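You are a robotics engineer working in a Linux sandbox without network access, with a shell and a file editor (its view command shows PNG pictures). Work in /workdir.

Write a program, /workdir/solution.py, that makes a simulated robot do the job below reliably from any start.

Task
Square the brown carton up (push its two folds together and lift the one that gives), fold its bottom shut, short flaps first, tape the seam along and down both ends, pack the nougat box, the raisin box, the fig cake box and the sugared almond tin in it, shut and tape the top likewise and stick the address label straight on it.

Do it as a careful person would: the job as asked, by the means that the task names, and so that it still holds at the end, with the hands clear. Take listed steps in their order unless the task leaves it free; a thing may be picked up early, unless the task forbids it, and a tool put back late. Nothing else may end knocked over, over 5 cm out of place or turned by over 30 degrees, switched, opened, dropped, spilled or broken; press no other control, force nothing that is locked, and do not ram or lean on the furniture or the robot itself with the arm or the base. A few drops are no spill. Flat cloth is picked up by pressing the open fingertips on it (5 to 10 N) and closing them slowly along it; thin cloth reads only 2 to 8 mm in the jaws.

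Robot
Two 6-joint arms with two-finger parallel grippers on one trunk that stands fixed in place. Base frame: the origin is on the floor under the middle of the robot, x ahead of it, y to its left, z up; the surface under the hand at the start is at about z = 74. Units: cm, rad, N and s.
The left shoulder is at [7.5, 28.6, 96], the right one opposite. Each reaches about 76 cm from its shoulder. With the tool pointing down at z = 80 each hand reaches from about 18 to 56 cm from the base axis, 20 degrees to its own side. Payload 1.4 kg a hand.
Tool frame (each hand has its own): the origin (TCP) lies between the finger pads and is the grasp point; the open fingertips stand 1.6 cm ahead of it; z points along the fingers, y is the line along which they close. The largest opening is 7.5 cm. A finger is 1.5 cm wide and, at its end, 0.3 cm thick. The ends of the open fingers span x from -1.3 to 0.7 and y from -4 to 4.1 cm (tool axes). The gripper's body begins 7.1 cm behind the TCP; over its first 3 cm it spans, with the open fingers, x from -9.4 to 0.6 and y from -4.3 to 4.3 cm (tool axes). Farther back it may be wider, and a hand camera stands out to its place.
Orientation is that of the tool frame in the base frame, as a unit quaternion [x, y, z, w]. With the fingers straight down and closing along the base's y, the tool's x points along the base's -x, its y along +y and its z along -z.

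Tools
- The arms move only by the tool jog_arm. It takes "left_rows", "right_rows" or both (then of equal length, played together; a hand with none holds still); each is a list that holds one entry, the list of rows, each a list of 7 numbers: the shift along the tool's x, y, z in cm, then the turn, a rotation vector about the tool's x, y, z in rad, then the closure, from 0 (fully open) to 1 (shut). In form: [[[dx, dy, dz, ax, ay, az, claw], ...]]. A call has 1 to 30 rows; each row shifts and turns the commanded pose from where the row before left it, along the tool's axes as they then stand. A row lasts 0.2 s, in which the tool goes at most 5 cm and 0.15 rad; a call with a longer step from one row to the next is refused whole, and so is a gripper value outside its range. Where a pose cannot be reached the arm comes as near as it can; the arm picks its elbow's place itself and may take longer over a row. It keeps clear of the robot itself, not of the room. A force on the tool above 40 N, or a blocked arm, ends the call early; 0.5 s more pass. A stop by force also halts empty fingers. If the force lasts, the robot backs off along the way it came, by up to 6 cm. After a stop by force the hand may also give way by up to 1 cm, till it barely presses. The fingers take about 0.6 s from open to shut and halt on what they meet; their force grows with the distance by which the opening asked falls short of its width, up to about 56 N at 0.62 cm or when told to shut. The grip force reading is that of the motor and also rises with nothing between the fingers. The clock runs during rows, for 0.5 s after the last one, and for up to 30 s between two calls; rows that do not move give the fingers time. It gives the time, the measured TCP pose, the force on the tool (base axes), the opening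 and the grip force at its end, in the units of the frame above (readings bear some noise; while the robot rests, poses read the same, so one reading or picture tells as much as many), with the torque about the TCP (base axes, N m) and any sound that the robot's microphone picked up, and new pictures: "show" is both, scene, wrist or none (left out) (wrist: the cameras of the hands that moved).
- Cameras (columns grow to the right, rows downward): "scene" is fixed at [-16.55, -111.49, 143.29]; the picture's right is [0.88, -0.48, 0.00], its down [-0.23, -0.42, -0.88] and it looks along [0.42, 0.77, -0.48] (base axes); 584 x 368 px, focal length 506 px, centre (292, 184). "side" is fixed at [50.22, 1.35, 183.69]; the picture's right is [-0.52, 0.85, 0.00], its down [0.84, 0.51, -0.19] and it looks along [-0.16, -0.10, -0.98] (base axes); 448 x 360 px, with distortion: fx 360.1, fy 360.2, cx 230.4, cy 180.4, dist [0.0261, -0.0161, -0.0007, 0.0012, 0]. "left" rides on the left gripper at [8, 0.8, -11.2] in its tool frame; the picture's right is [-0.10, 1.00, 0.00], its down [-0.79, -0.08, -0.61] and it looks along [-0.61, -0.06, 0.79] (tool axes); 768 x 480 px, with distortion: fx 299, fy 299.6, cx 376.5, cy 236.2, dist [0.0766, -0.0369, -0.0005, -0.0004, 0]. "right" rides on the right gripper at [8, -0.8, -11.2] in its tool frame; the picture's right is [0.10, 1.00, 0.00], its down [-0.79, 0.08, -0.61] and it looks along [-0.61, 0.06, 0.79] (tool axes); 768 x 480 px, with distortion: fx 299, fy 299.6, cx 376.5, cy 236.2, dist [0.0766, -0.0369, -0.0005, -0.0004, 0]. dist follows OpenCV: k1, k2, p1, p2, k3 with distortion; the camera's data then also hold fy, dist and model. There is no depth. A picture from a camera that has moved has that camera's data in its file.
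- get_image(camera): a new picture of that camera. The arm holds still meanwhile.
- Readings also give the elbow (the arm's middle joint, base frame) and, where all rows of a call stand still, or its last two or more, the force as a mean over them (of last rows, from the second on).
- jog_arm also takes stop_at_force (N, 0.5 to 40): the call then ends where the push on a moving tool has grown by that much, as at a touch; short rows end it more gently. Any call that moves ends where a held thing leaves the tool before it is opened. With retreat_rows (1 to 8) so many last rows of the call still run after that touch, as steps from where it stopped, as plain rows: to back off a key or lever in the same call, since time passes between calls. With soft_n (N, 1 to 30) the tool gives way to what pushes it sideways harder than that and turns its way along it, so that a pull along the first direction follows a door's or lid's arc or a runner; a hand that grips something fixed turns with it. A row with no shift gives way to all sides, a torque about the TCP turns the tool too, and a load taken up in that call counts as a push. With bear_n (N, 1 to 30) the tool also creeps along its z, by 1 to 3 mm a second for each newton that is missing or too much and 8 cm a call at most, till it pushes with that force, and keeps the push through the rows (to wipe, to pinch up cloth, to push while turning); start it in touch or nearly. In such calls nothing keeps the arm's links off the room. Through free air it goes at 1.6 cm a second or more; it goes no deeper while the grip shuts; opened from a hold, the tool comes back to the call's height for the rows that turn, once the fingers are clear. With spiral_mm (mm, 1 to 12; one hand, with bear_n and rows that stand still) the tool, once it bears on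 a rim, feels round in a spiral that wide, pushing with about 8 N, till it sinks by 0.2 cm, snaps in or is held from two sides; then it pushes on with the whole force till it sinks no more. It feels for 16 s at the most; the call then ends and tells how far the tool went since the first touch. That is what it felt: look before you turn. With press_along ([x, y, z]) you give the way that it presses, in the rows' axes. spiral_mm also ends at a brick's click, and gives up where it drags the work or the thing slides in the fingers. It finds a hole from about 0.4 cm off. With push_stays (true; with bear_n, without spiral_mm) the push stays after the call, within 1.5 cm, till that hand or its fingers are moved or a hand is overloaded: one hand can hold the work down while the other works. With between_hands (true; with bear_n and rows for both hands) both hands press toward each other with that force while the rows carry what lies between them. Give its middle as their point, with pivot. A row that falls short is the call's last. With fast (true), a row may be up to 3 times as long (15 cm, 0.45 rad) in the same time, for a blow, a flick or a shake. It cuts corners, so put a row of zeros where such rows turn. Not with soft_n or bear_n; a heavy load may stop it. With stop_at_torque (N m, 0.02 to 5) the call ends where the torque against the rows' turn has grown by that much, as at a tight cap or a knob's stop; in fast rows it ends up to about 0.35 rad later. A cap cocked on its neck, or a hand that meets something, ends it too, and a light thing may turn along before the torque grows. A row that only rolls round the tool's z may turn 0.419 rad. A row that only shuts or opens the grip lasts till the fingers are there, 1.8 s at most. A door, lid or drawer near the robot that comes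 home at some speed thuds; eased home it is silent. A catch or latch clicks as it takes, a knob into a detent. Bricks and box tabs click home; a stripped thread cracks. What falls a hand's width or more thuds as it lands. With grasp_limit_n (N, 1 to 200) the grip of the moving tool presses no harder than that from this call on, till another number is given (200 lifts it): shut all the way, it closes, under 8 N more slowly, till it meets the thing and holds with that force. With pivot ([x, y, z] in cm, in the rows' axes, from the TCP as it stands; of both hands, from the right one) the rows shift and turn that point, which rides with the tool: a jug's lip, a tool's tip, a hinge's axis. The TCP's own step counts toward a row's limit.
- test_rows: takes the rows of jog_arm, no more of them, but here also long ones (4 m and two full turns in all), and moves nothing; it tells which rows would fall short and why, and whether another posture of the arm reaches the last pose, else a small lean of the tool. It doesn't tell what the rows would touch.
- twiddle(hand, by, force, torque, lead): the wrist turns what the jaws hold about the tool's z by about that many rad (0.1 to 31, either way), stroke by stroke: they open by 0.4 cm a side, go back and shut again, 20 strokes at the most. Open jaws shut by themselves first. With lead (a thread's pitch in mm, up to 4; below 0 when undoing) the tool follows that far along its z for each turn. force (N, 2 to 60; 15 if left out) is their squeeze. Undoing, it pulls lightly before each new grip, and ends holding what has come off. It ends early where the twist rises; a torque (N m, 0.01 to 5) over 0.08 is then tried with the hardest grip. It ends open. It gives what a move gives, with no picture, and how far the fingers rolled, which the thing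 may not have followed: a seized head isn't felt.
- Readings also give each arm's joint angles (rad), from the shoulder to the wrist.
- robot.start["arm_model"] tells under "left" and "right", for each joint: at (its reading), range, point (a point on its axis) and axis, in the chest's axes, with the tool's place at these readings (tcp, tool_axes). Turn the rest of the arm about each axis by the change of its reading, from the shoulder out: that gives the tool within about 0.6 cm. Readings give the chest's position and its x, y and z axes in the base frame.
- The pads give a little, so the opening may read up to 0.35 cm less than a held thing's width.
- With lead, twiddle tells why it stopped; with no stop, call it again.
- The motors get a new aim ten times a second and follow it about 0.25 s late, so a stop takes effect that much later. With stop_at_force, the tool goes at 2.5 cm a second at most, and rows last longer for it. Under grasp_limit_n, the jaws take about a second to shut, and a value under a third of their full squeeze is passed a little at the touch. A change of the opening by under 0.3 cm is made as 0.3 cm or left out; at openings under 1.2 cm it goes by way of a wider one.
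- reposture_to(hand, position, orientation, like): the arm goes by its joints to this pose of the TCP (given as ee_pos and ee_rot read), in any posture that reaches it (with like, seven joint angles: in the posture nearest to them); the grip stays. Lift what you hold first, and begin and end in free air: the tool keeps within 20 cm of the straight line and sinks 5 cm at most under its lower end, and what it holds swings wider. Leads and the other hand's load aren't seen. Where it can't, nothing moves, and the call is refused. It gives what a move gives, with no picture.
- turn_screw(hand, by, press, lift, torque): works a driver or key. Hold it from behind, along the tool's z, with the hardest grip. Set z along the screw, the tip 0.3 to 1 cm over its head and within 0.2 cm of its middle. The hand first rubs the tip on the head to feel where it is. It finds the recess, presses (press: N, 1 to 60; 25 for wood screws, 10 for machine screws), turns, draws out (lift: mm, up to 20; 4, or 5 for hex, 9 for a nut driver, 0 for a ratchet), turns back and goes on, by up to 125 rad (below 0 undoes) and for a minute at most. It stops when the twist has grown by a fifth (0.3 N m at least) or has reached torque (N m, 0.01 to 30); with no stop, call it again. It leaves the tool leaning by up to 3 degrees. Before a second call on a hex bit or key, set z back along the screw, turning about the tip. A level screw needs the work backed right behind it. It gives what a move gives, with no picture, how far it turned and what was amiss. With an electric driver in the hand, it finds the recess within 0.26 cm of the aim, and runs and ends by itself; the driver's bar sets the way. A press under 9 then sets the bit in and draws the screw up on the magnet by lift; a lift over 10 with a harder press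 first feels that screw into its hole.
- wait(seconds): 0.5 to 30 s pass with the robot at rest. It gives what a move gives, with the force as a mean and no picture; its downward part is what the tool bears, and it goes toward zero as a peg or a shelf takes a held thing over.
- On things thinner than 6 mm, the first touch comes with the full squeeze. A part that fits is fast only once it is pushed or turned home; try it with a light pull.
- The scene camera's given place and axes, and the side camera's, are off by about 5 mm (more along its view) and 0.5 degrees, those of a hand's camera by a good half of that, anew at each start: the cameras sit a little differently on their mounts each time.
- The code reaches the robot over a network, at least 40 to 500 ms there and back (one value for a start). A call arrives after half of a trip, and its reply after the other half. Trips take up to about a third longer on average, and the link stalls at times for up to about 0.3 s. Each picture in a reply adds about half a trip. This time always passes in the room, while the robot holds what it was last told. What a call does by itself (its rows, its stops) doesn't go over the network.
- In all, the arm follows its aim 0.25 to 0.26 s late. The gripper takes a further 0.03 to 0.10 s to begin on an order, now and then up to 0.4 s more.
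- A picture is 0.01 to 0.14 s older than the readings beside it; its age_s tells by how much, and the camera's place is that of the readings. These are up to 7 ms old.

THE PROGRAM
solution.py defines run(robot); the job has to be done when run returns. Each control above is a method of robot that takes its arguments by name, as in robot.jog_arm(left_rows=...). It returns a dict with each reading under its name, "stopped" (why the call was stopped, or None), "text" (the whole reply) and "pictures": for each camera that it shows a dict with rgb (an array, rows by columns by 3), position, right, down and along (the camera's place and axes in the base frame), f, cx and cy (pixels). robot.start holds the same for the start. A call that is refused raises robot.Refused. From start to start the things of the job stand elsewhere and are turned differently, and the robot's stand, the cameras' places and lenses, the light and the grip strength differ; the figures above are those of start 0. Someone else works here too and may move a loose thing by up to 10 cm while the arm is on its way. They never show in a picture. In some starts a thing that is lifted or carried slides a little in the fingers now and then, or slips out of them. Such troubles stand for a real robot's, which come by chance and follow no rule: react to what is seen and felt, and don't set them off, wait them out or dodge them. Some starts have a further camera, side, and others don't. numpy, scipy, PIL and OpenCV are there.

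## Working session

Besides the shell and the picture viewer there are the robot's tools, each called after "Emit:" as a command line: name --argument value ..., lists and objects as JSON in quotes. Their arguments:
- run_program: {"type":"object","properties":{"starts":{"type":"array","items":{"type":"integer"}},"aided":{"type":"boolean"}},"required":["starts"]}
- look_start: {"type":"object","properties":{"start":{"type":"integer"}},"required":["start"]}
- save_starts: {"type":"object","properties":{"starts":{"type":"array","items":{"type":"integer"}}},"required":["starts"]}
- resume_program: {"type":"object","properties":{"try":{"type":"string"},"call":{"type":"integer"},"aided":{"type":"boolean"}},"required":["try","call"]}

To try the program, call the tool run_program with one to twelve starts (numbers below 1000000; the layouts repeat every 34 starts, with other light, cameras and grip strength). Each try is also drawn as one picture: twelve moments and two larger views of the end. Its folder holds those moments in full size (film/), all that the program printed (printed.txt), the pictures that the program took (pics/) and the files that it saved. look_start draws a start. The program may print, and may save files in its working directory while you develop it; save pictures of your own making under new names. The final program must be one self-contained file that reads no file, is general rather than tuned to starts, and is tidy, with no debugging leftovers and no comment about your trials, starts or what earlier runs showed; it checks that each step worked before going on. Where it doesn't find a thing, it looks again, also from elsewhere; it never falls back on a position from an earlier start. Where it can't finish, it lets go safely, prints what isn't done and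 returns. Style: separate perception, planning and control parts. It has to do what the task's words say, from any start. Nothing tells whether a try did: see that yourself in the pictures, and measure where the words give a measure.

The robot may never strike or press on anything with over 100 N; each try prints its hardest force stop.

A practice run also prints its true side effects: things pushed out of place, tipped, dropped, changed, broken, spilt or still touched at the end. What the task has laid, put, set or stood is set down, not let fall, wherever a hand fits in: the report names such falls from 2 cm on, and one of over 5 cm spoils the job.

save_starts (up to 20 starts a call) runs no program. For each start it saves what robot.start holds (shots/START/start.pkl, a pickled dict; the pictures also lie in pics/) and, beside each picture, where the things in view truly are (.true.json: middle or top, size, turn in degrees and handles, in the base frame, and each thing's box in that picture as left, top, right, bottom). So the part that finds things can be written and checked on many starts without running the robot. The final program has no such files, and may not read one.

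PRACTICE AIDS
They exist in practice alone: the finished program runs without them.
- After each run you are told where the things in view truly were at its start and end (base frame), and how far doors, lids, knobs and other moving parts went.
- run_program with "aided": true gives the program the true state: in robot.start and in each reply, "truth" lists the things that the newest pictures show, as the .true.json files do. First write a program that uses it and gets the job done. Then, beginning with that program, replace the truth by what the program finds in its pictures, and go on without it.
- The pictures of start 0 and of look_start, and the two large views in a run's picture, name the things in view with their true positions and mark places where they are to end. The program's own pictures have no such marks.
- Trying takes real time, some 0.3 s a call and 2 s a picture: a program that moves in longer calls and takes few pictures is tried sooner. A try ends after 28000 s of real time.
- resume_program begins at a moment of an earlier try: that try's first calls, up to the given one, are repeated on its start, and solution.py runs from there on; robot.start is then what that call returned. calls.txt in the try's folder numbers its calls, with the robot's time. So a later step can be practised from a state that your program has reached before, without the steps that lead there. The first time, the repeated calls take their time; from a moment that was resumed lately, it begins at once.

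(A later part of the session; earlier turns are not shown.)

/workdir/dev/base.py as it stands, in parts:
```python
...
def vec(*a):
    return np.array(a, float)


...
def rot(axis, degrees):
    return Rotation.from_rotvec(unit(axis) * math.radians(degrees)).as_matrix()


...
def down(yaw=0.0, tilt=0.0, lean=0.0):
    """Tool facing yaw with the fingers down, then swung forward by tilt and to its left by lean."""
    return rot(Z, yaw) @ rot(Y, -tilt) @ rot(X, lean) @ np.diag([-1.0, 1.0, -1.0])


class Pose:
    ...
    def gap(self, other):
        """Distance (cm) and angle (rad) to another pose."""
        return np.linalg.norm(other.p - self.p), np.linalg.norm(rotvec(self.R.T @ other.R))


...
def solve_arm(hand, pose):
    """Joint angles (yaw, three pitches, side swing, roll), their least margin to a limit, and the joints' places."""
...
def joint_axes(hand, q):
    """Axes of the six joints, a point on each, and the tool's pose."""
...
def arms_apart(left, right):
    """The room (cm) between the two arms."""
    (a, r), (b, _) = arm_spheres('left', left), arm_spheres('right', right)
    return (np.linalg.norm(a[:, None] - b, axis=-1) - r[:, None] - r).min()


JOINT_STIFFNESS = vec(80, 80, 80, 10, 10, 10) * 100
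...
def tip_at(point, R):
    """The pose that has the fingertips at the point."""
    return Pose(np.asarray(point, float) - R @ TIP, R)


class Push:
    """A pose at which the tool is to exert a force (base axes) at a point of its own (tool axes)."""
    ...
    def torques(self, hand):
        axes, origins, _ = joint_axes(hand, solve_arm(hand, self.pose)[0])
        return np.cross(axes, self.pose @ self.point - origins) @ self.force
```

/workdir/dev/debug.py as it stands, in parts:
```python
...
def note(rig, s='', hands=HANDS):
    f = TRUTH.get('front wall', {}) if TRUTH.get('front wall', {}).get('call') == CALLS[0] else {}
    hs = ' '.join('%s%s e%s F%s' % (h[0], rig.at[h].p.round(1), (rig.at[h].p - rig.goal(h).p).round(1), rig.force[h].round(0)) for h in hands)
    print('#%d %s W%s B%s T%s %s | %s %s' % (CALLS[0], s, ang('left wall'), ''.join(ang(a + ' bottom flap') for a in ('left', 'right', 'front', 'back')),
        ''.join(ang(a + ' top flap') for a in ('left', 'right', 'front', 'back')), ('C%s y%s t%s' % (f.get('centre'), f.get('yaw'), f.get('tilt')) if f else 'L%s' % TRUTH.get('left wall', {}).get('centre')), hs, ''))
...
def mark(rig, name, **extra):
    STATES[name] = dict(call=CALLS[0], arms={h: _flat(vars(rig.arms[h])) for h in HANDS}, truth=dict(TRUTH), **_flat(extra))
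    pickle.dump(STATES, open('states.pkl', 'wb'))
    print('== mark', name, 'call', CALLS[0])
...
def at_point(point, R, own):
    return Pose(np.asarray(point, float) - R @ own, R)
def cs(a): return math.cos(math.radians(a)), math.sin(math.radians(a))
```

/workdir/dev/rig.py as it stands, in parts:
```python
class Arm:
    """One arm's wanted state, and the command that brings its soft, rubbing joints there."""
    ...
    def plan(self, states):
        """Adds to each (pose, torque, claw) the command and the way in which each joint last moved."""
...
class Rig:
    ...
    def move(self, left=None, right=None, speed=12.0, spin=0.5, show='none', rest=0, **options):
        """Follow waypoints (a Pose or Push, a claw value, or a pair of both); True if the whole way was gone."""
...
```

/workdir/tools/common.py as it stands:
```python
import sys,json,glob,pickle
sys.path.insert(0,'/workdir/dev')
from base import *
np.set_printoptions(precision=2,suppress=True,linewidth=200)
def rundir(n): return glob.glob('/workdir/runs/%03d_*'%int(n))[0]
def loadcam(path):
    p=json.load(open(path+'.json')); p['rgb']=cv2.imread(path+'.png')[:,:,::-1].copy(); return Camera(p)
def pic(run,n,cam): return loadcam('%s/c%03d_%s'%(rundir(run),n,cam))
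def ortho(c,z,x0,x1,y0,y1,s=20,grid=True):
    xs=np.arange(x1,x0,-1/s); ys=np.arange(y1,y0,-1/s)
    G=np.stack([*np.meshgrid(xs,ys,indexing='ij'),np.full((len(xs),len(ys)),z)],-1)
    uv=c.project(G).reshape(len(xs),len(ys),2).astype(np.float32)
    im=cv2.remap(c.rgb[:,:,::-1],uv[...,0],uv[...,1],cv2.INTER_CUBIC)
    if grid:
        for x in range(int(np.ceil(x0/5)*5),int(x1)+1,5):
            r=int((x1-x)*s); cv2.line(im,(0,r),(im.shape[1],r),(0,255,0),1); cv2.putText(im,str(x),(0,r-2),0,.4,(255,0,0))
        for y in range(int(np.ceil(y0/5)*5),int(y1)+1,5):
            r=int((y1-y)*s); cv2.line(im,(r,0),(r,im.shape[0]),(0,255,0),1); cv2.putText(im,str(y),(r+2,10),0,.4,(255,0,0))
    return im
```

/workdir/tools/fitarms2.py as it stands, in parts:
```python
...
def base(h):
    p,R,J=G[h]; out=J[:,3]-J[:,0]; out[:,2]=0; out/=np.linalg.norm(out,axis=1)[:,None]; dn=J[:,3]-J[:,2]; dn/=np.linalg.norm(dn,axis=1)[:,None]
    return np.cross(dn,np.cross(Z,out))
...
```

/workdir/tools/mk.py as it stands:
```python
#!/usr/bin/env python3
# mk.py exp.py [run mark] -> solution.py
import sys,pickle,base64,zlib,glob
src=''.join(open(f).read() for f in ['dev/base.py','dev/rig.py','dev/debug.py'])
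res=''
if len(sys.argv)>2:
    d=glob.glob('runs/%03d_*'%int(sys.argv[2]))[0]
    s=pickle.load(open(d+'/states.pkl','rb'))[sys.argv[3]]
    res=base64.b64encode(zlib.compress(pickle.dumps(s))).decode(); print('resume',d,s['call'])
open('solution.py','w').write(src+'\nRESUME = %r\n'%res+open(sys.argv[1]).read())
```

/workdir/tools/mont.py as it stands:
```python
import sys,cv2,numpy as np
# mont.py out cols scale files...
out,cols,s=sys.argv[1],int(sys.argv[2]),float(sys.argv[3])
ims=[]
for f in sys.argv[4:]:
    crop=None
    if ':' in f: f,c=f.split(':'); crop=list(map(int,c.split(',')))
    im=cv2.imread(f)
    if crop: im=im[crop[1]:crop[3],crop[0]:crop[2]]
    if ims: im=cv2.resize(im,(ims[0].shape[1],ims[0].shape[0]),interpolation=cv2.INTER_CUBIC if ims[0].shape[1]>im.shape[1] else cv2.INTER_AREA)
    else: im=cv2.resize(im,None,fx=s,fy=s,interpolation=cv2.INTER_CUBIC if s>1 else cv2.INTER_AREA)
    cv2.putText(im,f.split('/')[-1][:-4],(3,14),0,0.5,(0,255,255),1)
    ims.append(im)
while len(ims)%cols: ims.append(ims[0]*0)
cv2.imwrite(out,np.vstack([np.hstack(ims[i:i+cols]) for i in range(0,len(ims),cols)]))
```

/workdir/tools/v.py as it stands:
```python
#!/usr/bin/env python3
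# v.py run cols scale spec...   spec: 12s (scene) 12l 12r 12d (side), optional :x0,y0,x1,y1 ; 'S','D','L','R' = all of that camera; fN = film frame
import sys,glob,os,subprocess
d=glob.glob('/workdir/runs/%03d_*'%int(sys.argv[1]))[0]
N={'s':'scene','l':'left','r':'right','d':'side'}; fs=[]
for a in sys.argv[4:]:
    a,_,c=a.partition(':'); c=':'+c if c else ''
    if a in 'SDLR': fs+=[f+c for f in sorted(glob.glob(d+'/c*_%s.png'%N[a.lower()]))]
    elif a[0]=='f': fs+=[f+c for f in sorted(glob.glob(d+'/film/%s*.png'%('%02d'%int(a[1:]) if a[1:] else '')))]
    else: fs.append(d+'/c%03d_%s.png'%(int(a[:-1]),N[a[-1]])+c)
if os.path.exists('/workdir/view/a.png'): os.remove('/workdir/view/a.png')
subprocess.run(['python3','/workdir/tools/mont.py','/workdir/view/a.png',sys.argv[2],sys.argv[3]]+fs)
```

Emit:
run_program --starts '[8]' --aided true

```text
start 8: the program ran to its end; ended at 59 s after 44 calls; force stops 0; side effects: pc carton left top is still touched; picture: runs/025_start8/film.png
truly, at the start (base frame, cm): brown carton middle [44.7, -4.5, 74.2], turned -90.0 degrees; nougat box middle [39.6, 37.1, 75.2], turned -98.0 degrees; brown carton inside top [40.5, -4.5, 81.8], turned -90.0 degrees; raisin box middle [32.9, 23.4, 75.8], turned 22.0 degrees; fig cake box middle [29.1, 12.1, 75.5], turned 95.0 degrees; sugared almond tin middle [50.3, 34.2, 76.9], turned -42.0 degrees; address label middle [55.2, 23.0, 81.5], turned -90.0 degrees; brown carton front bottom flap middle [36.1, -4.5, 74.2], turned to 0.0 degrees (shut 90.0, open 0.0); brown carton left bottom flap middle [36.5, -1.0, 74.8], turned to 0.0 degrees (shut 90.0, open 0.0); brown carton back bottom flap middle [36.1, -19.5, 75.1], turned to 0.0 degrees (shut 90.0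, open 0.0); brown carton left wall middle [44.7, -1.0, 74.8], turned to 2.0 degrees (shut 90.0, open 0.0); brown carton right bottom flap middle [36.5, -23.0, 74.4], turned to -0.0 degrees (shut 90.0, open 0.0); label feeder middle [57.8, 23.0, 77.7], turned -90.0 degrees; brown carton back wall middle [44.7, -19.5, 75.1], turned to 178.0 degrees (shut 90.0, open 0.0); brown carton right wall middle [44.7, -23.0, 74.4], turned to 2.0 degrees (shut 90.0, open 0.0); brown carton left top flap middle [52.9, -1.0, 74.8], turned to 0.0 degrees (shut 90.0, open 0.0)
truly, at the end (base frame, cm): brown carton middle [45.0, -4.7, 74.2], turned -90.0 degrees; nougat box middle [39.6, 37.1, 75.2], turned -98.0 degrees; brown carton inside top [40.8, -4.7, 81.8], turned -90.0 degrees; raisin box middle [32.9, 23.4, 75.8], turned 22.0 degrees; fig cake box middle [29.1, 12.1, 75.5], turned 95.0 degrees; sugared almond tin middle [50.3, 34.2, 76.9], turned -42.0 degrees; address label middle [55.2, 23.0, 81.5], turned -90.0 degrees; brown carton front top flap middle [53.6, -4.6, 74.2], turned to 0.0 degrees (shut 90.0, open 0.0); brown carton back bottom flap middle [36.4, -19.7, 75.1], turned to -0.6 degrees (shut 90.0, open 0.0); brown carton left top flap middle [53.2, -1.1, 74.8], turned to 0.3 degrees (shut 90.0, open 0.0); brown carton right bottom flap middle [36.8, -23.2, 74.4], turned to -0.1 degrees (shut 90.0, open 0.0); brown carton left wall middle [44.9, -1.1, 74.8], turned to 2.0 degrees (shut 90.0, open 0.0); brown carton back top flap middle [53.7, -19.6, 75.2], turned to -1.2 degrees (shut 90.0, open 0.0); brown carton back wall middle [45.1, -19.6, 75.1], turned to 178.0 degrees (shut 90.0, open 0.0); brown carton front bottom flap middle [36.3, -4.7, 74.2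], turned to -0.0 degrees (shut 90.0, open 0.0); brown carton right wall middle [45.1, -23.2, 74.4], turned to 2.0 degrees (shut 90.0, open 0.0)
truly, parts that move: brown carton front bottom flap turns from 90 (shut) to 0 (open) degrees: 0 at the start, 0 to 0 on the way, -0 at the end; brown carton left bottom flap turns from 90 (shut) to 0 (open) degrees: 0 at the start, 0 to 0 on the way, 0 at the end; brown carton back bottom flap turns from 90 (shut) to 0 (open) degrees: 0 at the start, -6.9 to 0.5 on the way, -0.6 at the end; brown carton left wall turns from 90 (shut) to 0 (open) degrees: 2 at the start, 2 to 2 on the way, 2 at the end; brown carton right bottom flap turns from 90 (shut) to 0 (open) degrees: -0 at the start, -0.1 to -0 on the way, -0.1 at the end; brown carton back wall turns from 90 (shut) to 0 (open) degrees: 178 at the start, 178 to 178 on the way, 178 at the end; brown carton right wall turns from 90 (shut) to 0 (open) degrees: 2 at the start, 2 to 2 on the way, 2 at the end; brown carton left top flap turns from 90 (shut) to 0 (open) degrees: 0 at the start, -2.6 to 0.3 on the way, 0.3 at the end
apart 2.733108821596974 0.36943179778752155
#4 press W   2 B   0  -0  -0   0 T   0  ?    0   0 C[44.8, -4.6, 74.2] y-90.0 t0 | l[48.7 -8.3 76.9] e[-0.5 -0.   0.6] F[-2.  2. 21.] r[ 30.3 -17.9  79.1] e[-0.1 -0.2 -0. ] F[ 1. -1.  1.] 
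== mark press call 4
open [36.1, -19.5, 75.1] None
  #9 touch a-0.5 tip [ 30.85 -17.64  74.24] F[-2.  -0.4  5.9] c[36.1, -19.5, 75.1]
  #13 near a-0.5 tip [ 31.93 -17.7   74.58] F[-1.2  0.   0.1] c[36.1, -19.5, 75.1]
  #14 push a-0.3 tip [ 32.48 -17.63  74.7 ] F[-5.6 -1.7  0.4] c[36.2, -19.6, 75.1]
  #15 lift4 a1.7 tip [ 32.59 -17.66  75.12] F[-2.4 -0.7 -1.7] c[36.2, -19.6, 75.3]
  #16 lift9 a4.2 tip [ 32.67 -17.65  75.83] F[-2.8 -1.1 -3. ] c[36.2, -19.6, 75.7]
  #17 lift15 a6.4 tip [ 32.79 -17.71  76.53] F[-4.3 -0.1 -3. ] c[36.3, -19.6, 76.2]
  #18 off a0.2 tip [ 30.16 -17.69  76.31] F[ 1.1  0.7 -0.6] c[36.2, -19.6, 75.1]
closed [36.2, -19.6, 75.1] None
  #22 touch a0.2 tip [ 30.95 -17.84  74.4 ] F[-4.   0.4  7.1] c[36.2, -19.6, 75.1]
  #26 near a0.2 tip [ 32.19 -17.53  74.78] F[-1.6 -0.1  0. ] c[36.2, -19.6, 75.1]
  #27 push a-0.5 tip [ 32.51 -17.67  74.82] F[-4.6 -0.9  0.6] c[36.3, -19.6, 75.1]
  #28 lift4 a1.4 tip [ 32.58 -17.69  75.32] F[-5.1 -1.3 -1.3] c[36.3, -19.6, 75.3]
  #29 lift9 a4.2 tip [ 32.68 -17.72  76.03] F[-4.  -1.9 -3.8] c[36.4, -19.7, 75.8]
  #30 lift15 a6.1 tip [ 32.8  -17.73  76.57] F[-4.1 -2.1 -2.8] c[36.5, -19.7, 76.1]
  #31 off a0.6 tip [ 30.31 -17.63  76.48] F[ 0.4  0.2 -0.2] c[36.4, -19.7, 75.1]
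open [36.4, -19.7, 75.1] None
  #35 touch a0.6 tip [ 31.23 -17.57  74.28] F[-1.8 -0.1  4.3] c[36.4, -19.7, 75.1]
  #39 near a0.6 tip [ 32.21 -17.55  74.64] F[-1.   0.2  0.4] c[36.4, -19.7, 75.1]
  #40 push a0.5 tip [ 32.71 -17.47  74.71] F[-3.4  0.   0.4] c[36.4, -19.7, 75.1]
  #41 lift4 a2.0 tip [ 32.84 -17.48  75.26] F[-3.   0.4 -2.4] c[36.4, -19.7, 75.4]
  #42 lift9 a4.7 tip [ 32.9  -17.49  75.9 ] F[-3.2 -1.2 -3.4] c[36.5, -19.7, 75.8]
  #43 lift15 a6.9 tip [ 33.03 -17.51  76.63] F[-3.   0.4 -3.6] c[36.5, -19.7, 76.3]
  #44 off a0.6 tip [ 30.62 -17.54  76.42] F[ 0.4  0.9 -0.4] c[36.4, -19.7, 75.1]
```

```bash
cd /workdir; python3 tools/v.py 25 3 1.6 14r:230,170,530,370 17r:230,170,530,370 27r:230,170,530,370 30r:230,170,530,370 40r:230,170,530,370 43r:230,170,530,370
```

```text
(no output)
```

View /workdir/view/a.png

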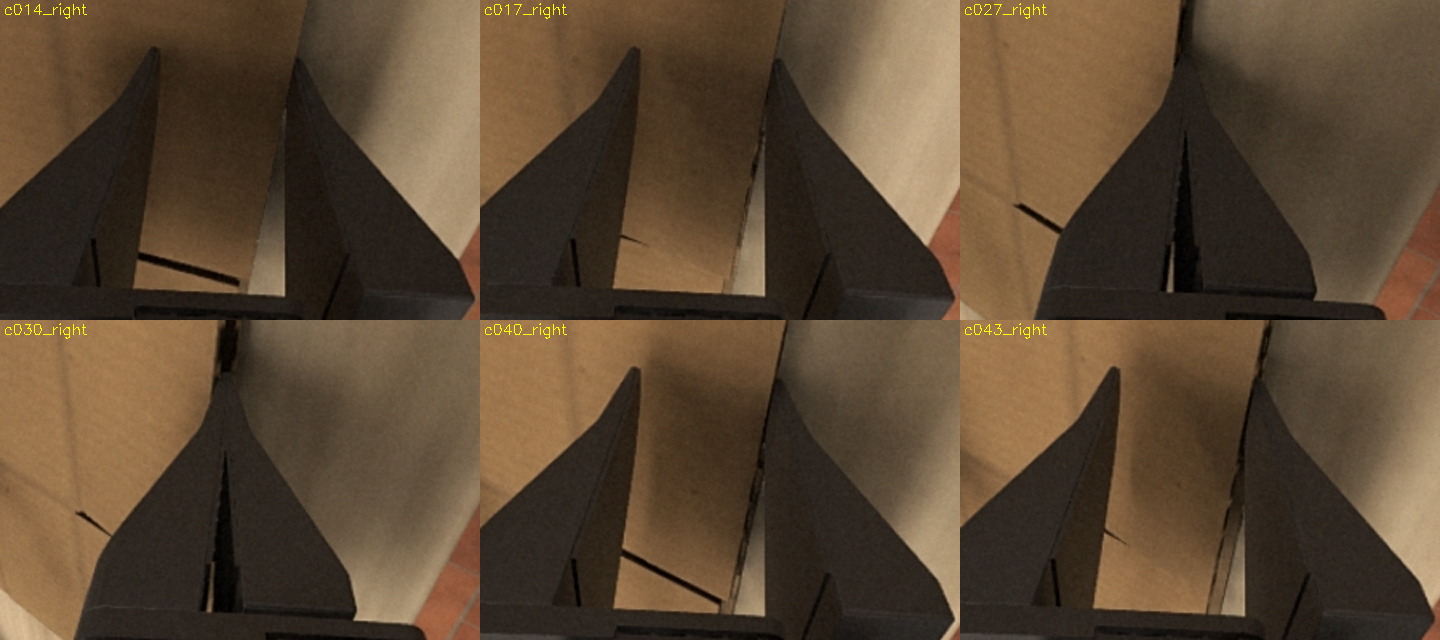

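```bash
cd /workdir; cat > dev/exp.py <<'E'
def find_floor(rig, h, T, own, z=74.9):
    while z > 73:
        rig.move(**{h: T(z)}, speed=2.5, rest=1); z -= 0.3
        if rig.force[h][2] > 4: break
    return (rig.at[h] @ own)[2]
def skim(rig, h, T, own, want, steps):
    z = want + 0.1
    for x in steps:
        rig.move(**{h: T(x, z)}, speed=2.5, rest=1)
        z += 0.8 * (want - (rig.at[h] @ own)[2])
    return z
def experiment(rig, s):
    hx, A, B = 39.9, 6.5, -15.5
    RL = down(-40, 22)
    RR = lambda t: rot(Y, -t) @ down(90)
    y = B - 2
    press = vec(hx + 7, -7, 75.0)
    own = vec(-0.25, -0.3, 1.6)
    ex = hx - 7.5
    if not s:
        rig.move(left=(tip_at(press + Z * 12, RL), 1), right=(tip_at((hx - 9, y, 86), RR(30)), 1), speed=20)
        rig.move(left=tip_at(press + Z * 1.5, RL), right=tip_at((hx - 9, y, 76.6), RR(32)), rest=1)
        rig.move(left=tip_at(press, RL), speed=2.5, rest=1)
        rig.move(left=Push(tip_at(press, RL), (0, 0, -16)), rest=1); note(rig, 'press')
        T = lambda x, z, t=32: at_point((x, y, z), RR(t), own)
        z0 = find_floor(rig, 'right', lambda z: T(ex - 1.3, z), own)
        z = skim(rig, 'right', T, own, z0 + 0.3, [ex - 1.3, ex - 1, ex - .6, ex - .3]); note(rig, 'near %.2f %.2f' % (z0, z), ['right'])
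        def P(a, t, fa, fn, r=7.4, off=0):
            c, sn = cs(a)
            return Push(T(hx - r * c - off * sn, z + r * sn + 0.4 * (1 - c), t), vec(sn, 0, c) * fn + vec(c, 0, -sn) * fa, own)
        rig.move(right=P(0, 32, 5, 0), speed=2.5, rest=1)
        for a, t, fa, fn, r in [(6, 34, 5, 2, 7.4), (15, 38, 5, 3.5, 7.3), (30, 42, 4, 4, 7.1), (45, 42, 3, 4, 6.9), (65, 40, 1, 4, 6.5), (90, 35, 0, 4, 6), (120, 30, 0, 4, 6)]:
            rig.move(right=P(a, t, fa, fn, r), speed=4, rest=1, show='scene' if a > 80 else 'none'); note(rig, 'lift%d' % a, ['right'])
        pin = vec(hx - 2, B - 6, 74.6)
        rig.move(right=tip_at(pin + Z * 2, RR(30)), rest=1, show='scene'); note(rig, 'back', ['right'])
        mark(rig, 'lift')
        rig.move(right=tip_at(pin, RR(30)), left=tip_at(press + Z * 1, RL), speed=2.5)
        RA = lambda lean, yaw=0: down(yaw, 12, -lean)
        xa = hx + 2.5
        rig.move(right=Push(tip_at(pin, RR(30)), (0, 0, -12)), left=[tip_at(press + Z * 3, RL), tip_at((xa, A + 2, 78), RA(32))], rest=1, show='scene'); note(rig, 'pin')
        U = lambda y, z, lean=32: at_point((xa, y, z), RA(lean), own)
        z1 = find_floor(rig, 'left', lambda z: U(A + 2, z), own)
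        z = skim(rig, 'left', U, own, z1 + 0.35, [A + 2, A + 1.4, A + .9, A + .6]); note(rig, 'near %.2f %.2f' % (z1, z), ['left'])
        def Q(a, lean, fa, fn, r=22.2):
            c, sn = cs(a)
            return Push(U(B + r * c, z + r * sn, lean), vec(0, -sn, c) * fn - vec(0, c, sn) * fa, own)
        rig.move(left=Q(0, 32, 4, 0), speed=2.5, rest=1); note(rig, 'push')
        for a, lean, fa, fn, r in [(4, 36, 4, 1, 22.2), (12, 42, 4, 2, 22.1), (25, 48, 3, 2, 22), (45, 50, 2, 2, 21.8)]:
            rig.move(left=Q(a, lean, fa, fn, r), speed=5, rest=1, show='scene'); note(rig, 'open%d' % a)
        mark(rig, 'open')
E
python3 tools/mk.py dev/exp.py
```

```text
(no output)
```

Emit:
run_program --starts '[8]' --aided true

```text
start 8: the program ran to its end; ended at 55 s after 35 calls; force stops 0; side effects: none; picture: runs/026_start8/film.png
truly, at the start (base frame, cm): brown carton middle [44.7, -4.5, 74.2], turned -90.0 degrees; nougat box middle [39.6, 37.1, 75.2], turned -98.0 degrees; brown carton inside top [40.5, -4.5, 81.8], turned -90.0 degrees; raisin box middle [32.9, 23.4, 75.8], turned 22.0 degrees; fig cake box middle [29.1, 12.1, 75.5], turned 95.0 degrees; sugared almond tin middle [50.3, 34.2, 76.9], turned -42.0 degrees; address label middle [55.2, 23.0, 81.5], turned -90.0 degrees; brown carton front bottom flap middle [36.1, -4.5, 74.2], turned to 0.0 degrees (shut 90.0, open 0.0); brown carton left bottom flap middle [36.5, -1.0, 74.8], turned to 0.0 degrees (shut 90.0, open 0.0); brown carton back bottom flap middle [36.1, -19.5, 75.1], turned to 0.0 degrees (shut 90.0, open 0.0); brown carton left wall middle [44.7, -1.0, 74.8], turned to 2.0 degrees (shut 90.0, open 0.0); brown carton right bottom flap middle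 [36.5, -23.0, 74.4], turned to -0.0 degrees (shut 90.0, open 0.0); label feeder middle [57.8, 23.0, 77.7], turned -90.0 degrees; brown carton back wall middle [44.7, -19.5, 75.1], turned to 178.0 degrees (shut 90.0, open 0.0); brown carton right wall middle [44.7, -23.0, 74.4], turned to 2.0 degrees (shut 90.0, open 0.0); brown carton left top flap middle [52.9, -1.0, 74.8], turned to 0.0 degrees (shut 90.0, open 0.0)
truly, at the end (base frame, cm): brown carton middle [46.6, -4.7, 74.2], turned -73.0 degrees; nougat box middle [39.6, 37.1, 75.2], turned -98.0 degrees; brown carton inside top [42.6, -5.9, 81.8], turned -73.0 degrees; raisin box middle [32.9, 23.4, 75.8], turned 22.0 degrees; fig cake box middle [29.1, 12.1, 75.5], turned 95.0 degrees; sugared almond tin middle [50.3, 34.2, 76.9], turned -42.0 degrees; address label middle [55.2, 23.0, 81.5], turned -90.0 degrees; brown carton back bottom flap middle [43.0, -21.5, 76.2], turned to -16.3 degrees (shut 90.0, open 0.0); brown carton right bottom flap middle [44.2, -24.8, 74.4], turned to -0.0 degrees (shut 90.0, open 0.0); brown carton back wall middle [51.1, -19.0, 75.1], turned to 178.0 degrees (shut 90.0, open 0.0); brown carton front bottom flap middle [38.4, -7.2, 74.2], turned to 0.0 degrees (shut 90.0, open 0.0); brown carton left wall middle [45.6, -1.3, 74.8], turned to 2.0 degrees (shut 90.0, open 0.0); brown carton left bottom flap middle [37.7, -3.8, 74.8], turned to 0.0 degrees (shut 90.0, open 0.0); brown carton left top flap middle [53.4, 1.1, 74.9], turned to -1.0 degrees (shut 90.0, open 0.0); brown carton front top flap middle [54.9, -2.1, 74.3], turned to 1.3 degrees (shut 90.0, open 0.0); brown carton back top flap middle [59.3, -16.4, 75.1], turned to -0.8 degrees (shut 90.0, open 0.0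)
truly, parts that move: brown carton front bottom flap turns from 90 (shut) to 0 (open) degrees: 0 at the start, 0 to 0 on the way, 0 at the end; brown carton left bottom flap turns from 90 (shut) to 0 (open) degrees: 0 at the start, 0 to 0 on the way, 0 at the end; brown carton back bottom flap turns from 90 (shut) to 0 (open) degrees: 0 at the start, -36.5 to 0.2 on the way, -16.3 at the end; brown carton left wall turns from 90 (shut) to 0 (open) degrees: 2 at the start, 2 to 2 on the way, 2 at the end; brown carton right bottom flap turns from 90 (shut) to 0 (open) degrees: -0 at the start, -0 to -0 on the way, -0 at the end; brown carton back wall turns from 90 (shut) to 0 (open) degrees: 178 at the start, 178 to 178 on the way, 178 at the end; brown carton right wall turns from 90 (shut) to 0 (open) degrees: 2 at the start, 2 to 2 on the way, 2 at the end; brown carton left top flap turns from 90 (shut) to 0 (open) degrees: 0 at the start, -1 to 0 on the way, -1 at the end
.  -17.8  75.9] e[-0.  -0.  -0.1] F[-0.  0. -0.] 
#13 lift6 W   2 B   0  -0   0  -6 T   0  ?    0  ?  C[44.9, -4.6, 74.2] y-89.0 t0 | r[ 31.6 -18.   76.8] e[ 0.2 -0.3  0.1] F[-3. -0. -2.] 
#14 lift15 W   2 B   0  -0   0 -13 T   0  ?    0  ?  C[44.9, -4.6, 74.2] y-89.0 t0 | r[ 31.8 -18.1  77.8] e[ 0.2 -0.4  0. ] F[-2. -1. -5.] 
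#15 lift30 W   2 B   0  -0   0 -21 T  -0  ?    0  ?  C[45.0, -4.6, 74.2] y-89.0 t1 | r[ 32.1 -18.2  78.9] e[-0.4 -0.4 -0.5] F[-1. -1. -5.] 
#16 lift45 W   2 B   0  -0   0 -28 T  -0  ?    1  ?  C[45.1, -4.6, 74.2] y-88.0 t1 | r[ 33.  -18.5  79.9] e[-0.8 -0.8 -0.9] F[-3. -2. -6.] 
#17 lift65 W   2 B   0  -0   0 -34 T  -1  ?    1  ?  C[45.6, -4.8, 74.3] y-85.0 t1 | r[ 34.7 -19.1  80.8] e[-1.2 -1.4 -1.1] F[-4. -2. -5.] 
#18 lift90 W   2 B   0  -0   0 -36 T  -1  ?    1  ?  C[46.5, -4.9, 74.3] y-81.0 t1 | r[ 36.9 -19.8  81.1] e[-1.8 -2.1 -1.3] F[-5. -3. -3.] 
#19 lift120 W   2 B   0  -0   0 -32 T  -1  ?    1  ?  C[47.5, -4.7, 74.2] y-76.0 t0 | r[ 39.1 -20.4  80.2] e[-2.7 -2.6 -1.7] F[-6. -4.  2.] 
#20 back W   2 B   0  -0   0 -16 T  -1  ?    1  -1 C[47.5, -4.7, 74.2] y-76.0 t0 | r[ 36.8 -21.9  77.8] e[-0.3 -0.2 -0.2] F[ 0.  1. -2.] 
== mark lift call 20
#22 pin W   2 B   0  -0   0 -16 T  -1  ?    1  -1~ C[46.6, -4.7, 74.2] y-73.0 t0 | l[41.6  9.5 79. ] e[-0.2  0.1 -0.2] F[ 1. -0. -1.] r[ 36.6 -21.8  75.5] e[-0.5 -0.  -0.5] F[ 1.  1. 13.] 
#30 near 74.51 74.78 W   2 B   0  -0   0 -16 T  -1  ?    1  -1~ C[46.6, -4.7, 74.2] y-73.0 t0 | l[41.7  8.3 76. ] e[-0.2  0.1  0.1] F[-0.  0.  0.] 
#31 push W   2 B   0  -0   0 -16 T  -1  ?    1  -1~ C[46.6, -4.7, 74.2] y-73.0 t0 | l[42.   6.5 76.6] e[ 0.1 -1.3  0.7] F[-1.  0.  1.] r[ 36.6 -21.8  75.5] e[-0.5 -0.  -0.5] F[-0.  1. 13.] 
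#32 open4 W   2 B   0  -0   0 -16 T  -1  ?    1  -1 C[46.6, -4.7, 74.2] y-73.0 t0 | l[41.9  6.2 78.3] e[-0.1 -1.6  0.9] F[ 1. -1. -1.] r[ 36.6 -21.8  75.5] e[-0.5 -0.  -0.5] F[ 0.  0. 13.] 
#33 open12 W   2 B   0  -0   0 -16 T  -1  ?    1  -1 C[46.6, -4.7, 74.2] y-73.0 t0 | l[41.7  5.8 81.5] e[-0.2 -1.6  1.2] F[ 1. -0.  0.] r[ 36.6 -21.8  75.5] e[-0.5 -0.  -0.5] F[ 1.  0. 13.] 
#34 open25 W   2 B   0  -0   0 -16 T  -1  ?    1  -1 C[46.6, -4.7, 74.2] y-73.0 t0 | l[41.9  4.6 85.7] e[-0.1 -1.2  0.8] F[ 0.  0. -1.] r[ 36.6 -21.8  75.5] e[-0.5 -0.  -0.5] F[ 0.  1. 13.] 
#35 open45 W   2 B   0  -0   0 -16 T  -1  ?    1  -1 C[46.6, -4.7, 74.2] y-73.0 t0 | l[41.7  0.6 91.4] e[-0.2 -0.7  0.5] F[ 0. -0. -1.] r[ 36.6 -21.8  75.5] e[-0.5 -0.  -0.5] F[-1.  0. 13.] 
== mark open call 35
```

```bash
cd /workdir
cat > /tmp/a.py <<'E'
import sys; sys.path.insert(0,'/workdir/tools')
from common import *
hx=39.9
for yl in (-12,-16):
  for yaw,t,roll in [(-45,30,0),(-45,30,90),(-50,35,90),(-50,25,90),(-50,25,70),(-70,30,90)]:
    L=tip_at((hx+7,yl,75),rot(Z,yaw)@rot(Y,-t)@down(roll))
    q,m,J=solve_arm('left',L)
    out=[arms_apart(L,tip_at((hx+x,-17.5,z),rot(Y,-tt)@down(90))) for x,z,tt in [(-7.5,74.5,32),(-2,81,40),(-4.5,74.5,42)]]
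    print(yl,yaw,t,roll,round(m,2),q,np.round(out,1))
E
python3 /tmp/a.py
```

```text
-12 -45 30 0 0.38 [-0.8   1.11  1.04  0.46  0.01  0.01] [6.3 1.8 6.8]
-12 -45 30 90 0.54 [-0.72  1.    1.35  0.27 -0.03  1.51] [7.9 4.8 8.3]
-12 -50 35 90 0.62 [-0.7   0.98  1.44  0.11 -0.1   1.43] [8.2 5.7 8.5]
-12 -50 25 90 0.49 [-0.71  1.08  1.15  0.48 -0.07  1.42] [9.4 5.7 9.8]
-12 -50 25 70 0.36 [-0.72  1.13  1.03  0.56 -0.07  1.08] [ 9.7  5.7 10.1]
-12 -70 30 90 0.4 [-0.65  1.14  1.06  0.49 -0.27  1.07] [11.8  8.4 12.1]
-16 -45 30 0 0.09 [-0.85  1.3   0.67  0.65  0.03  0.06] [5.8 0.8 6.2]
-16 -45 30 90 0.47 [-0.78  1.11  1.13  0.38 -0.01  1.56] [6.3 2.6 6.6]
-16 -50 35 90 0.57 [-0.76  1.08  1.25  0.21 -0.07  1.48] [6.2 3.2 6.5]
-16 -50 25 90 0.22 [-0.76  1.22  0.87  0.62 -0.05  1.47] [8.1 4.  8.5]
-16 -50 25 70 0.1 [-0.77  1.3   0.68  0.73 -0.04  1.13] [8.7 4.2 9. ]
-16 -70 30 90 0.15 [-0.71  1.28  0.78  0.62 -0.25  1.12] [10.4  6.6 10.6]
```

```bash
cd /workdir; python3 - <<'E'
s=open('dev/exp.py').read()
a=s.index('def experiment')
s=s[:a]+'''def experiment(rig, s):
    hx, A, B = 39.9, 6.5, -15.5
    RL = rot(Z, -55) @ rot(Y, -30) @ down(35)
    RR = lambda t: rot(Y, -t) @ down(90)
    y = B - 2
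    press = vec(hx + 7.5, -15, 75.1)
    own = vec(-0.25, -0.3, 1.6)
    ex = hx - 7.5
    if not s:
        rig.move(left=(tip_at(press + Z * 12, RL), 1), right=(tip_at((hx - 9, y, 86), RR(30)), 1), speed=20)
        rig.move(left=tip_at(press + Z * 1.5, RL), right=tip_at((hx - 9, y, 76.6), RR(32)), rest=1)
        rig.move(left=tip_at(press, RL), speed=2.5, rest=1)
        rig.move(left=Push(tip_at(press, RL), (-2, 0, -16)), rest=1); note(rig, 'press')
        T = lambda x, z, t=32, y=y: at_point((x, y, z), RR(t), own)
        z0 = find_floor(rig, 'right', lambda z: T(ex - 1.3, z), own)
        z = skim(rig, 'right', T, own, z0 + 0.3, [ex - 1.3, ex - 1, ex - .6, ex - .3]); note(rig, 'near %.2f %.2f' % (z0, z), ['right'])
        def P(a, t, fa, fn, r=7.4, off=0):
            c, sn = cs(a)
            return Push(T(hx - r * c - off * sn, z + r * sn + 0.4 * (1 - c), t), vec(sn, 0, c) * fn + vec(c, 0, -sn) * fa, own)
        rig.move(right=P(0, 32, 5, 0), speed=2.5, rest=1)
        for a, t, fa, fn, r in [(15, 38, 5, 4, 7.4), (30, 42, 4, 6, 7.3), (50, 42, 3, 6.5, 7.2), (70, 42, 1, 6.5, 7)]:
            rig.move(right=P(a, t, fa, fn, r), speed=4, rest=1, show='scene' if a > 60 else 'none'); note(rig, 'lift%d' % a, ['right'])
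        pin = vec(hx - 4, B - 2.5, 74.55)
        rig.move(right=[P(45, 42, 0, 0, 7), tip_at(pin + Z * 1.5, RR(42))], speed=6, rest=1, show='scene'); note(rig, 'back', ['right'])
        mark(rig, 'lift')
        rig.move(right=tip_at(pin, RR(42)), left=tip_at(press + Z * 1, RL), speed=2.5)
        RA = lambda lean, yaw=0: down(yaw, 12, -lean)
        xa = hx + 1.5
        rig.move(right=Push(tip_at(pin, RR(42)), (0, 0, -18)), left=[tip_at(press + Z * 3, RL), tip_at((xa, A + 2, 78), RA(32))], rest=1, show='scene'); note(rig, 'pin')
        U = lambda y, z, lean=32: at_point((xa, y, z), RA(lean), own)
        z1 = find_floor(rig, 'left', lambda z: U(A + 2, z), own)
        z = skim(rig, 'left', U, own, z1 + 0.35, [A + 2, A + 1.4, A + .9, A + .6]); note(rig, 'near %.2f %.2f' % (z1, z), ['left'])
        def Q(a, lean, fa, fn, r=22.2):
            c, sn = cs(a)
            return Push(U(B + r * c, z + r * sn, lean), vec(0, -sn, c) * fn - vec(0, c, sn) * fa, own)
        rig.move(left=Q(0, 32, 4, 0), speed=2.5, rest=1); note(rig, 'push')
        for a, lean, fa, fn, r in [(4, 36, 4, 1, 22.2), (12, 42, 4, 2, 22.1), (25, 48, 3, 3, 22), (45, 50, 2, 3, 21.8)]:
            rig.move(left=Q(a, lean, fa, fn, r), speed=5, rest=1, show='scene'); note(rig, 'open%d' % a)
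        mark(rig, 'open')
'''
open('dev/exp.py','w').write(s)
E
python3 tools/mk.py dev/exp.py
```

```text
(no output)
```

Emit:
run_program --starts '[8]' --aided true

```text
start 8: the program ran to its end; ended at 55 s after 33 calls; force stops 0; side effects: pc carton back bottom is still touched; picture: runs/027_start8/film.png
truly, at the start (base frame, cm): brown carton middle [44.7, -4.5, 74.2], turned -90.0 degrees; nougat box middle [39.6, 37.1, 75.2], turned -98.0 degrees; brown carton inside top [40.5, -4.5, 81.8], turned -90.0 degrees; raisin box middle [32.9, 23.4, 75.8], turned 22.0 degrees; fig cake box middle [29.1, 12.1, 75.5], turned 95.0 degrees; sugared almond tin middle [50.3, 34.2, 76.9], turned -42.0 degrees; address label middle [55.2, 23.0, 81.5], turned -90.0 degrees; brown carton front bottom flap middle [36.1, -4.5, 74.2], turned to 0.0 degrees (shut 90.0, open 0.0); brown carton left bottom flap middle [36.5, -1.0, 74.8], turned to 0.0 degrees (shut 90.0, open 0.0); brown carton back bottom flap middle [36.1, -19.5, 75.1], turned to 0.0 degrees (shut 90.0, open 0.0); brown carton left wall middle [44.7, -1.0, 74.8], turned to 2.0 degrees (shut 90.0, open 0.0); brown carton right bottom flap middle [36.5, -23.0, 74.4], turned to -0.0 degrees (shut 90.0, open 0.0); label feeder middle [57.8, 23.0, 77.7], turned -90.0 degrees; brown carton back wall middle [44.7, -19.5, 75.1], turned to 178.0 degrees (shut 90.0, open 0.0); brown carton right wall middle [44.7, -23.0, 74.4], turned to 2.0 degrees (shut 90.0, open 0.0); brown carton left top flap middle [52.9, -1.0, 74.8], turned to 0.0 degrees (shut 90.0, open 0.0)
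truly, at the end (base frame, cm): brown carton middle [47.8, -4.7, 74.6], turned -87.0 degrees; nougat box middle [39.6, 37.1, 75.2], turned -98.0 degrees; brown carton inside top [43.6, -5.1, 82.2], turned -87.0 degrees; raisin box middle [32.9, 23.4, 75.8], turned 22.0 degrees; fig cake box middle [29.1, 12.1, 75.5], turned 95.0 degrees; sugared almond tin middle [50.3, 34.2, 76.9], turned -42.0 degrees; address label middle [55.2, 23.0, 81.5], turned -90.0 degrees; brown carton back bottom flap middle [40.0, -20.1, 74.9], turned to 0.6 degrees (shut 90.0, open 0.0); brown carton right bottom flap middle [40.5, -23.5, 74.2], turned to -0.1 degrees (shut 90.0, open 0.0); brown carton back wall middle [48.6, -19.6, 75.0], turned to 178.0 degrees (shut 90.0, open 0.0); brown carton right wall middle [48.8, -23.2, 74.2], turned to 2.0 degrees (shut 90.0, open 0.0); brown carton front bottom flap middle [39.2, -5.1, 74.6], turned to 0.3 degrees (shut 90.0, open 0.0); brown carton left bottom flap middle [39.4, -1.6, 75.3], turned to 0.0 degrees (shut 90.0, open 0.0); brown carton left wall middle [47.7, -1.2, 75.3], turned to 2.0 degrees (shut 90.0, open 0.0); brown carton back top flap middle [57.2, -19.2, 75.0], turned to -0.9 degrees (shut 90.0, open 0.0); brown carton left top flap middle [55.9, -0.8, 75.4], turned to -0.9 degrees (shut 90.0, open 0.0)
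truly, parts that move: brown carton front bottom flap turns from 90 (shut) to 0 (open) degrees: 0 at the start, 0 to 0.3 on the way, 0.3 at the end; brown carton left bottom flap turns from 90 (shut) to 0 (open) degrees: 0 at the start, 0 to 0 on the way, 0 at the end; brown carton back bottom flap turns from 90 (shut) to 0 (open) degrees: 0 at the start, -12.8 to 0.6 on the way, 0.6 at the end; brown carton left wall turns from 90 (shut) to 0 (open) degrees: 2 at the start, 2 to 2 on the way, 2 at the end; brown carton right bottom flap turns from 90 (shut) to 0 (open) degrees: -0 at the start, -0.1 to 0.4 on the way, -0.1 at the end; brown carton back wall turns from 90 (shut) to 0 (open) degrees: 178 at the start, 178 to 178 on the way, 178 at the end; brown carton right wall turns from 90 (shut) to 0 (open) degrees: 2 at the start, 2 to 2 on the way, 2 at the end; brown carton left top flap turns from 90 (shut) to 0 (open) degrees: 0 at the start, -3.9 to 0 on the way, -0.9 at the end
and 0.0 rad)
!! #4 stopped in row 11 (left hand): the arm was blocked (hand on something outside); the commanded pose is now the measured one
#4 press W   2 B   0~  -0   0   0 T   0  ?    0   0 C[44.8, -4.6, 74.2] y-90.0 t0 | l[ 46.6 -14.8  77.8] e[0. 0. 0.] F[-2.  1.  0.] r[ 29.9 -17.9  78. ] e[-0.1 -0.1  0.1] F[ 0. -1. -0.] 
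#12 near 74.43 74.54 W   2 B   0~  -0   0   0 T   0  ?    0   0 C[44.8, -4.6, 74.2] y-90.0 t0 | r[ 31.1 -17.7  75.9] e[0.1 0.  0.2] F[-2.  0. -0.] 
#14 lift15 W   2 B   0~  -0   0 -10 T  -2  ?    3  -2 C[45.9, -4.5, 74.6] y-89.0 t4 | r[ 32.7 -17.8  78.6] e[ 1.1 -0.1  1.1] F[-0. -1. -4.] 
#15 lift30 W   2 B   0~  -0   0 -12 T  -3  ?    4  -3 C[46.1, -4.6, 75.2] y-88.0 t7 | r[ 33.3 -18.   80.3] e[ 1.  -0.3  1. ] F[-1. -1. -4.] 
#16 lift50 W   2 B   0~  -0   0 -13 T  -4  ?    4  -4 C[46.7, -4.7, 75.8] y-88.0 t10 | r[ 34.5 -18.5  81.6] e[ 0.5 -0.7  0.4] F[-4. -2. -3.] 
#17 lift70 W   2 B   0~  -0   0 -13 T  -4  ?    4  -4 C[47.9, -4.7, 76.2] y-87.0 t12 | r[ 36.2 -18.7  82.4] e[-0.1 -1.   0.1] F[-6. -2. -3.] 
#18 back W   2 B   0   0   0   0 T  -4~  ?    1  -1 C[47.7, -4.7, 74.2] y-87.0 t0 | r[ 34.8 -18.3  77.4] e[-0.1 -0.   0.1] F[-1.  1.  1.] 
== mark lift call 18
#20 pin W   2 B   0  -0   0   1 T  -1  ?    1~  -1 C[47.8, -4.6, 74.6] y-87.0 t2 | l[40.   9.6 79. ] e[-0.9  0.2 -0.3] F[-1. -0.  0.] r[ 35.1 -18.   76.2] e[0.3 0.2 0.5] F[-4.  0. 24.] 
#28 near 74.45 74.84 W   2 B   0  -0   0   1 T  -1  ?    1  -1~ C[47.8, -4.7, 74.6] y-87.0 t2 | l[40.2  8.5 76.2] e[-0.7  0.3  0. ] F[-1.  1.  0.] 
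#29 push W   2 B   0  -0   0   1 T  -1  ?    1  -1~ C[47.8, -4.7, 74.6] y-87.0 t2 | l[40.3  6.8 76.4] e[-0.6 -1.   0.5] F[-1.  2.  1.] r[ 35.1 -18.   76.2] e[0.3 0.2 0.5] F[-4.  0. 23.] 
#30 open4 W   2 B   0  -0   0   1 T  -1  ?    1  -1~ C[47.8, -4.7, 74.6] y-87.0 t2 | l[40.3  6.5 78.3] e[-0.6 -1.3  0.8] F[ 0. -2. -0.] r[ 35.1 -18.   76.2] e[0.3 0.2 0.5] F[-5.  1. 23.] 
#31 open12 W   2 B   0  -0   0   1 T  -1  ?    1  -1~ C[47.8, -4.7, 74.6] y-87.0 t2 | l[40.3  6.1 81.3] e[-0.7 -1.3  0.9] F[ 0. -0. -1.] r[ 35.1 -18.   76.2] e[0.3 0.2 0.5] F[-5.  0. 24.] 
#32 open25 W   2 B   0  -0   0   1 T  -1  ?    1  -1~ C[47.8, -4.7, 74.6] y-87.0 t2 | l[40.6  4.5 85.9] e[-0.4 -1.4  1. ] F[ 1.  0. -1.] r[ 35.1 -18.   76.2] e[0.3 0.2 0.5] F[-4.  1. 23.] 
#33 open45 W   2 B   0  -0   0   1 T  -1  ?    1~  -1 C[47.8, -4.7, 74.6] y-87.0 t2 | l[40.5  0.  91.6] e[-0.5 -1.3  0.6] F[ 1. -0. -0.] r[ 35.1 -18.   76.2] e[0.3 0.2 0.5] F[-4.  1. 25.] 
== mark open call 33
```

```bash
cd /workdir; head -3 runs/027_start8/printed.txt | cut -c1-200; cat > /tmp/a.py <<'E'
import sys; sys.path.insert(0,'/workdir/tools')
from common import *
from rig import *
E
python3 - <<'E'
import sys; sys.path.insert(0,'/workdir/tools')
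from common import *
exec(open('/workdir/dev/rig.py').read())
hx=39.9
def off(h,P,F):
    t=Push(P,F).torques(h); a=Arm(h,P,1); c=a.plan([(P,t,1)])[0][3]
    print(h,'torque Nm',t/100,'offset',c.p-P.p,np.round(P.gap(c),2),'margin %.2f -> %.2f'%(solve_arm(h,P)[1],solve_arm(h,c)[1]))
off('left',tip_at((hx+7.5,-15,75.1),rot(Z,-55)@rot(Y,-30)@down(35)),(-2,0,-16))
off('left',tip_at((hx+10,-9,75.),down(-45,30)),(0,0,-16))
off('left',tip_at((hx+7,-11,75.),down(-45,24)),(0,0,-18))
off('right',tip_at((hx-4,-18,74.5),rot(Y,-42)@down(90)),(0,0,-18))
E
```

```text
!! #1 left  row 17 (row 17: the arm can't take that pose from this posture; short by 0.5 cm and 0.0 rad)
!! #4 stopped in row 11 (left hand): the arm was blocked (hand on something outside); the commanded pose is now the measured one
#4 press W   2 B   0~  -0   0   0 T   0  ?    0   0 C[44.8, -4.6, 74.2] y-90.0 t0 | l[ 46.6 -14.8  77.8] e[0. 0. 0.] F[-2.  1.  0.] r[ 29.9 -17.9  78. ] e[-0.1 -0.1  0.1] F[ 0. -1. -0.] 
left torque Nm [-0.9   9.75  5.85  1.83  0.21 -0.16] offset [-7.03  6.6  -9.33] [13.42  0.38] margin 0.14 -> 0.20
left torque Nm [0.   9.08 5.28 1.47 0.05 0.  ] offset [-6.35  5.69 -8.29] [11.89  0.33] margin 0.37 -> 0.44
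left torque Nm [ 0.   10.06  5.63  1.19 -0.   -0.  ] offset [-5.78  5.79 -8.48] [11.78  0.32] margin 0.19 -> 0.24
right torque Nm [ 0.    5.07  2.73  1.86  1.69 -0.5 ] offset [-6.28 -2.35 -4.74] [8.21 0.32] margin 0.38 -> 0.34
```

```bash
cd /workdir
python3 - <<'E'
s=open('dev/base.py').read()
s=s.replace('''        axes, origins, _ = joint_axes(hand, solve_arm(hand, self.pose)[0])
        return np.cross(axes, self.pose @ self.point - origins) @ self.force
''','''        """The joint torques, lessened where the command would lie so far off that the arm counts as blocked."""
        axes, origins, _ = joint_axes(hand, solve_arm(hand, self.pose)[0])
        levers = np.cross(axes, self.pose @ self.point - origins)
        torques = levers @ self.force
        return torques * min(1.0, 9.8 / max(np.linalg.norm(torques / JOINT_STIFFNESS @ levers), 1e-6))
''')
open('dev/base.py','w').write(s)
s=open('dev/exp.py').read()
s=s.replace("press = vec(hx + 7.5, -15, 75.1)","press = vec(hx + 7, -14, 75.1)").replace("tip_at(press + Z * 12, RL)","tip_at(press + Z * 6, RL)")
open('dev/exp.py','w').write(s)
E
python3 tools/mk.py dev/exp.py
```

```text
(no output)
```

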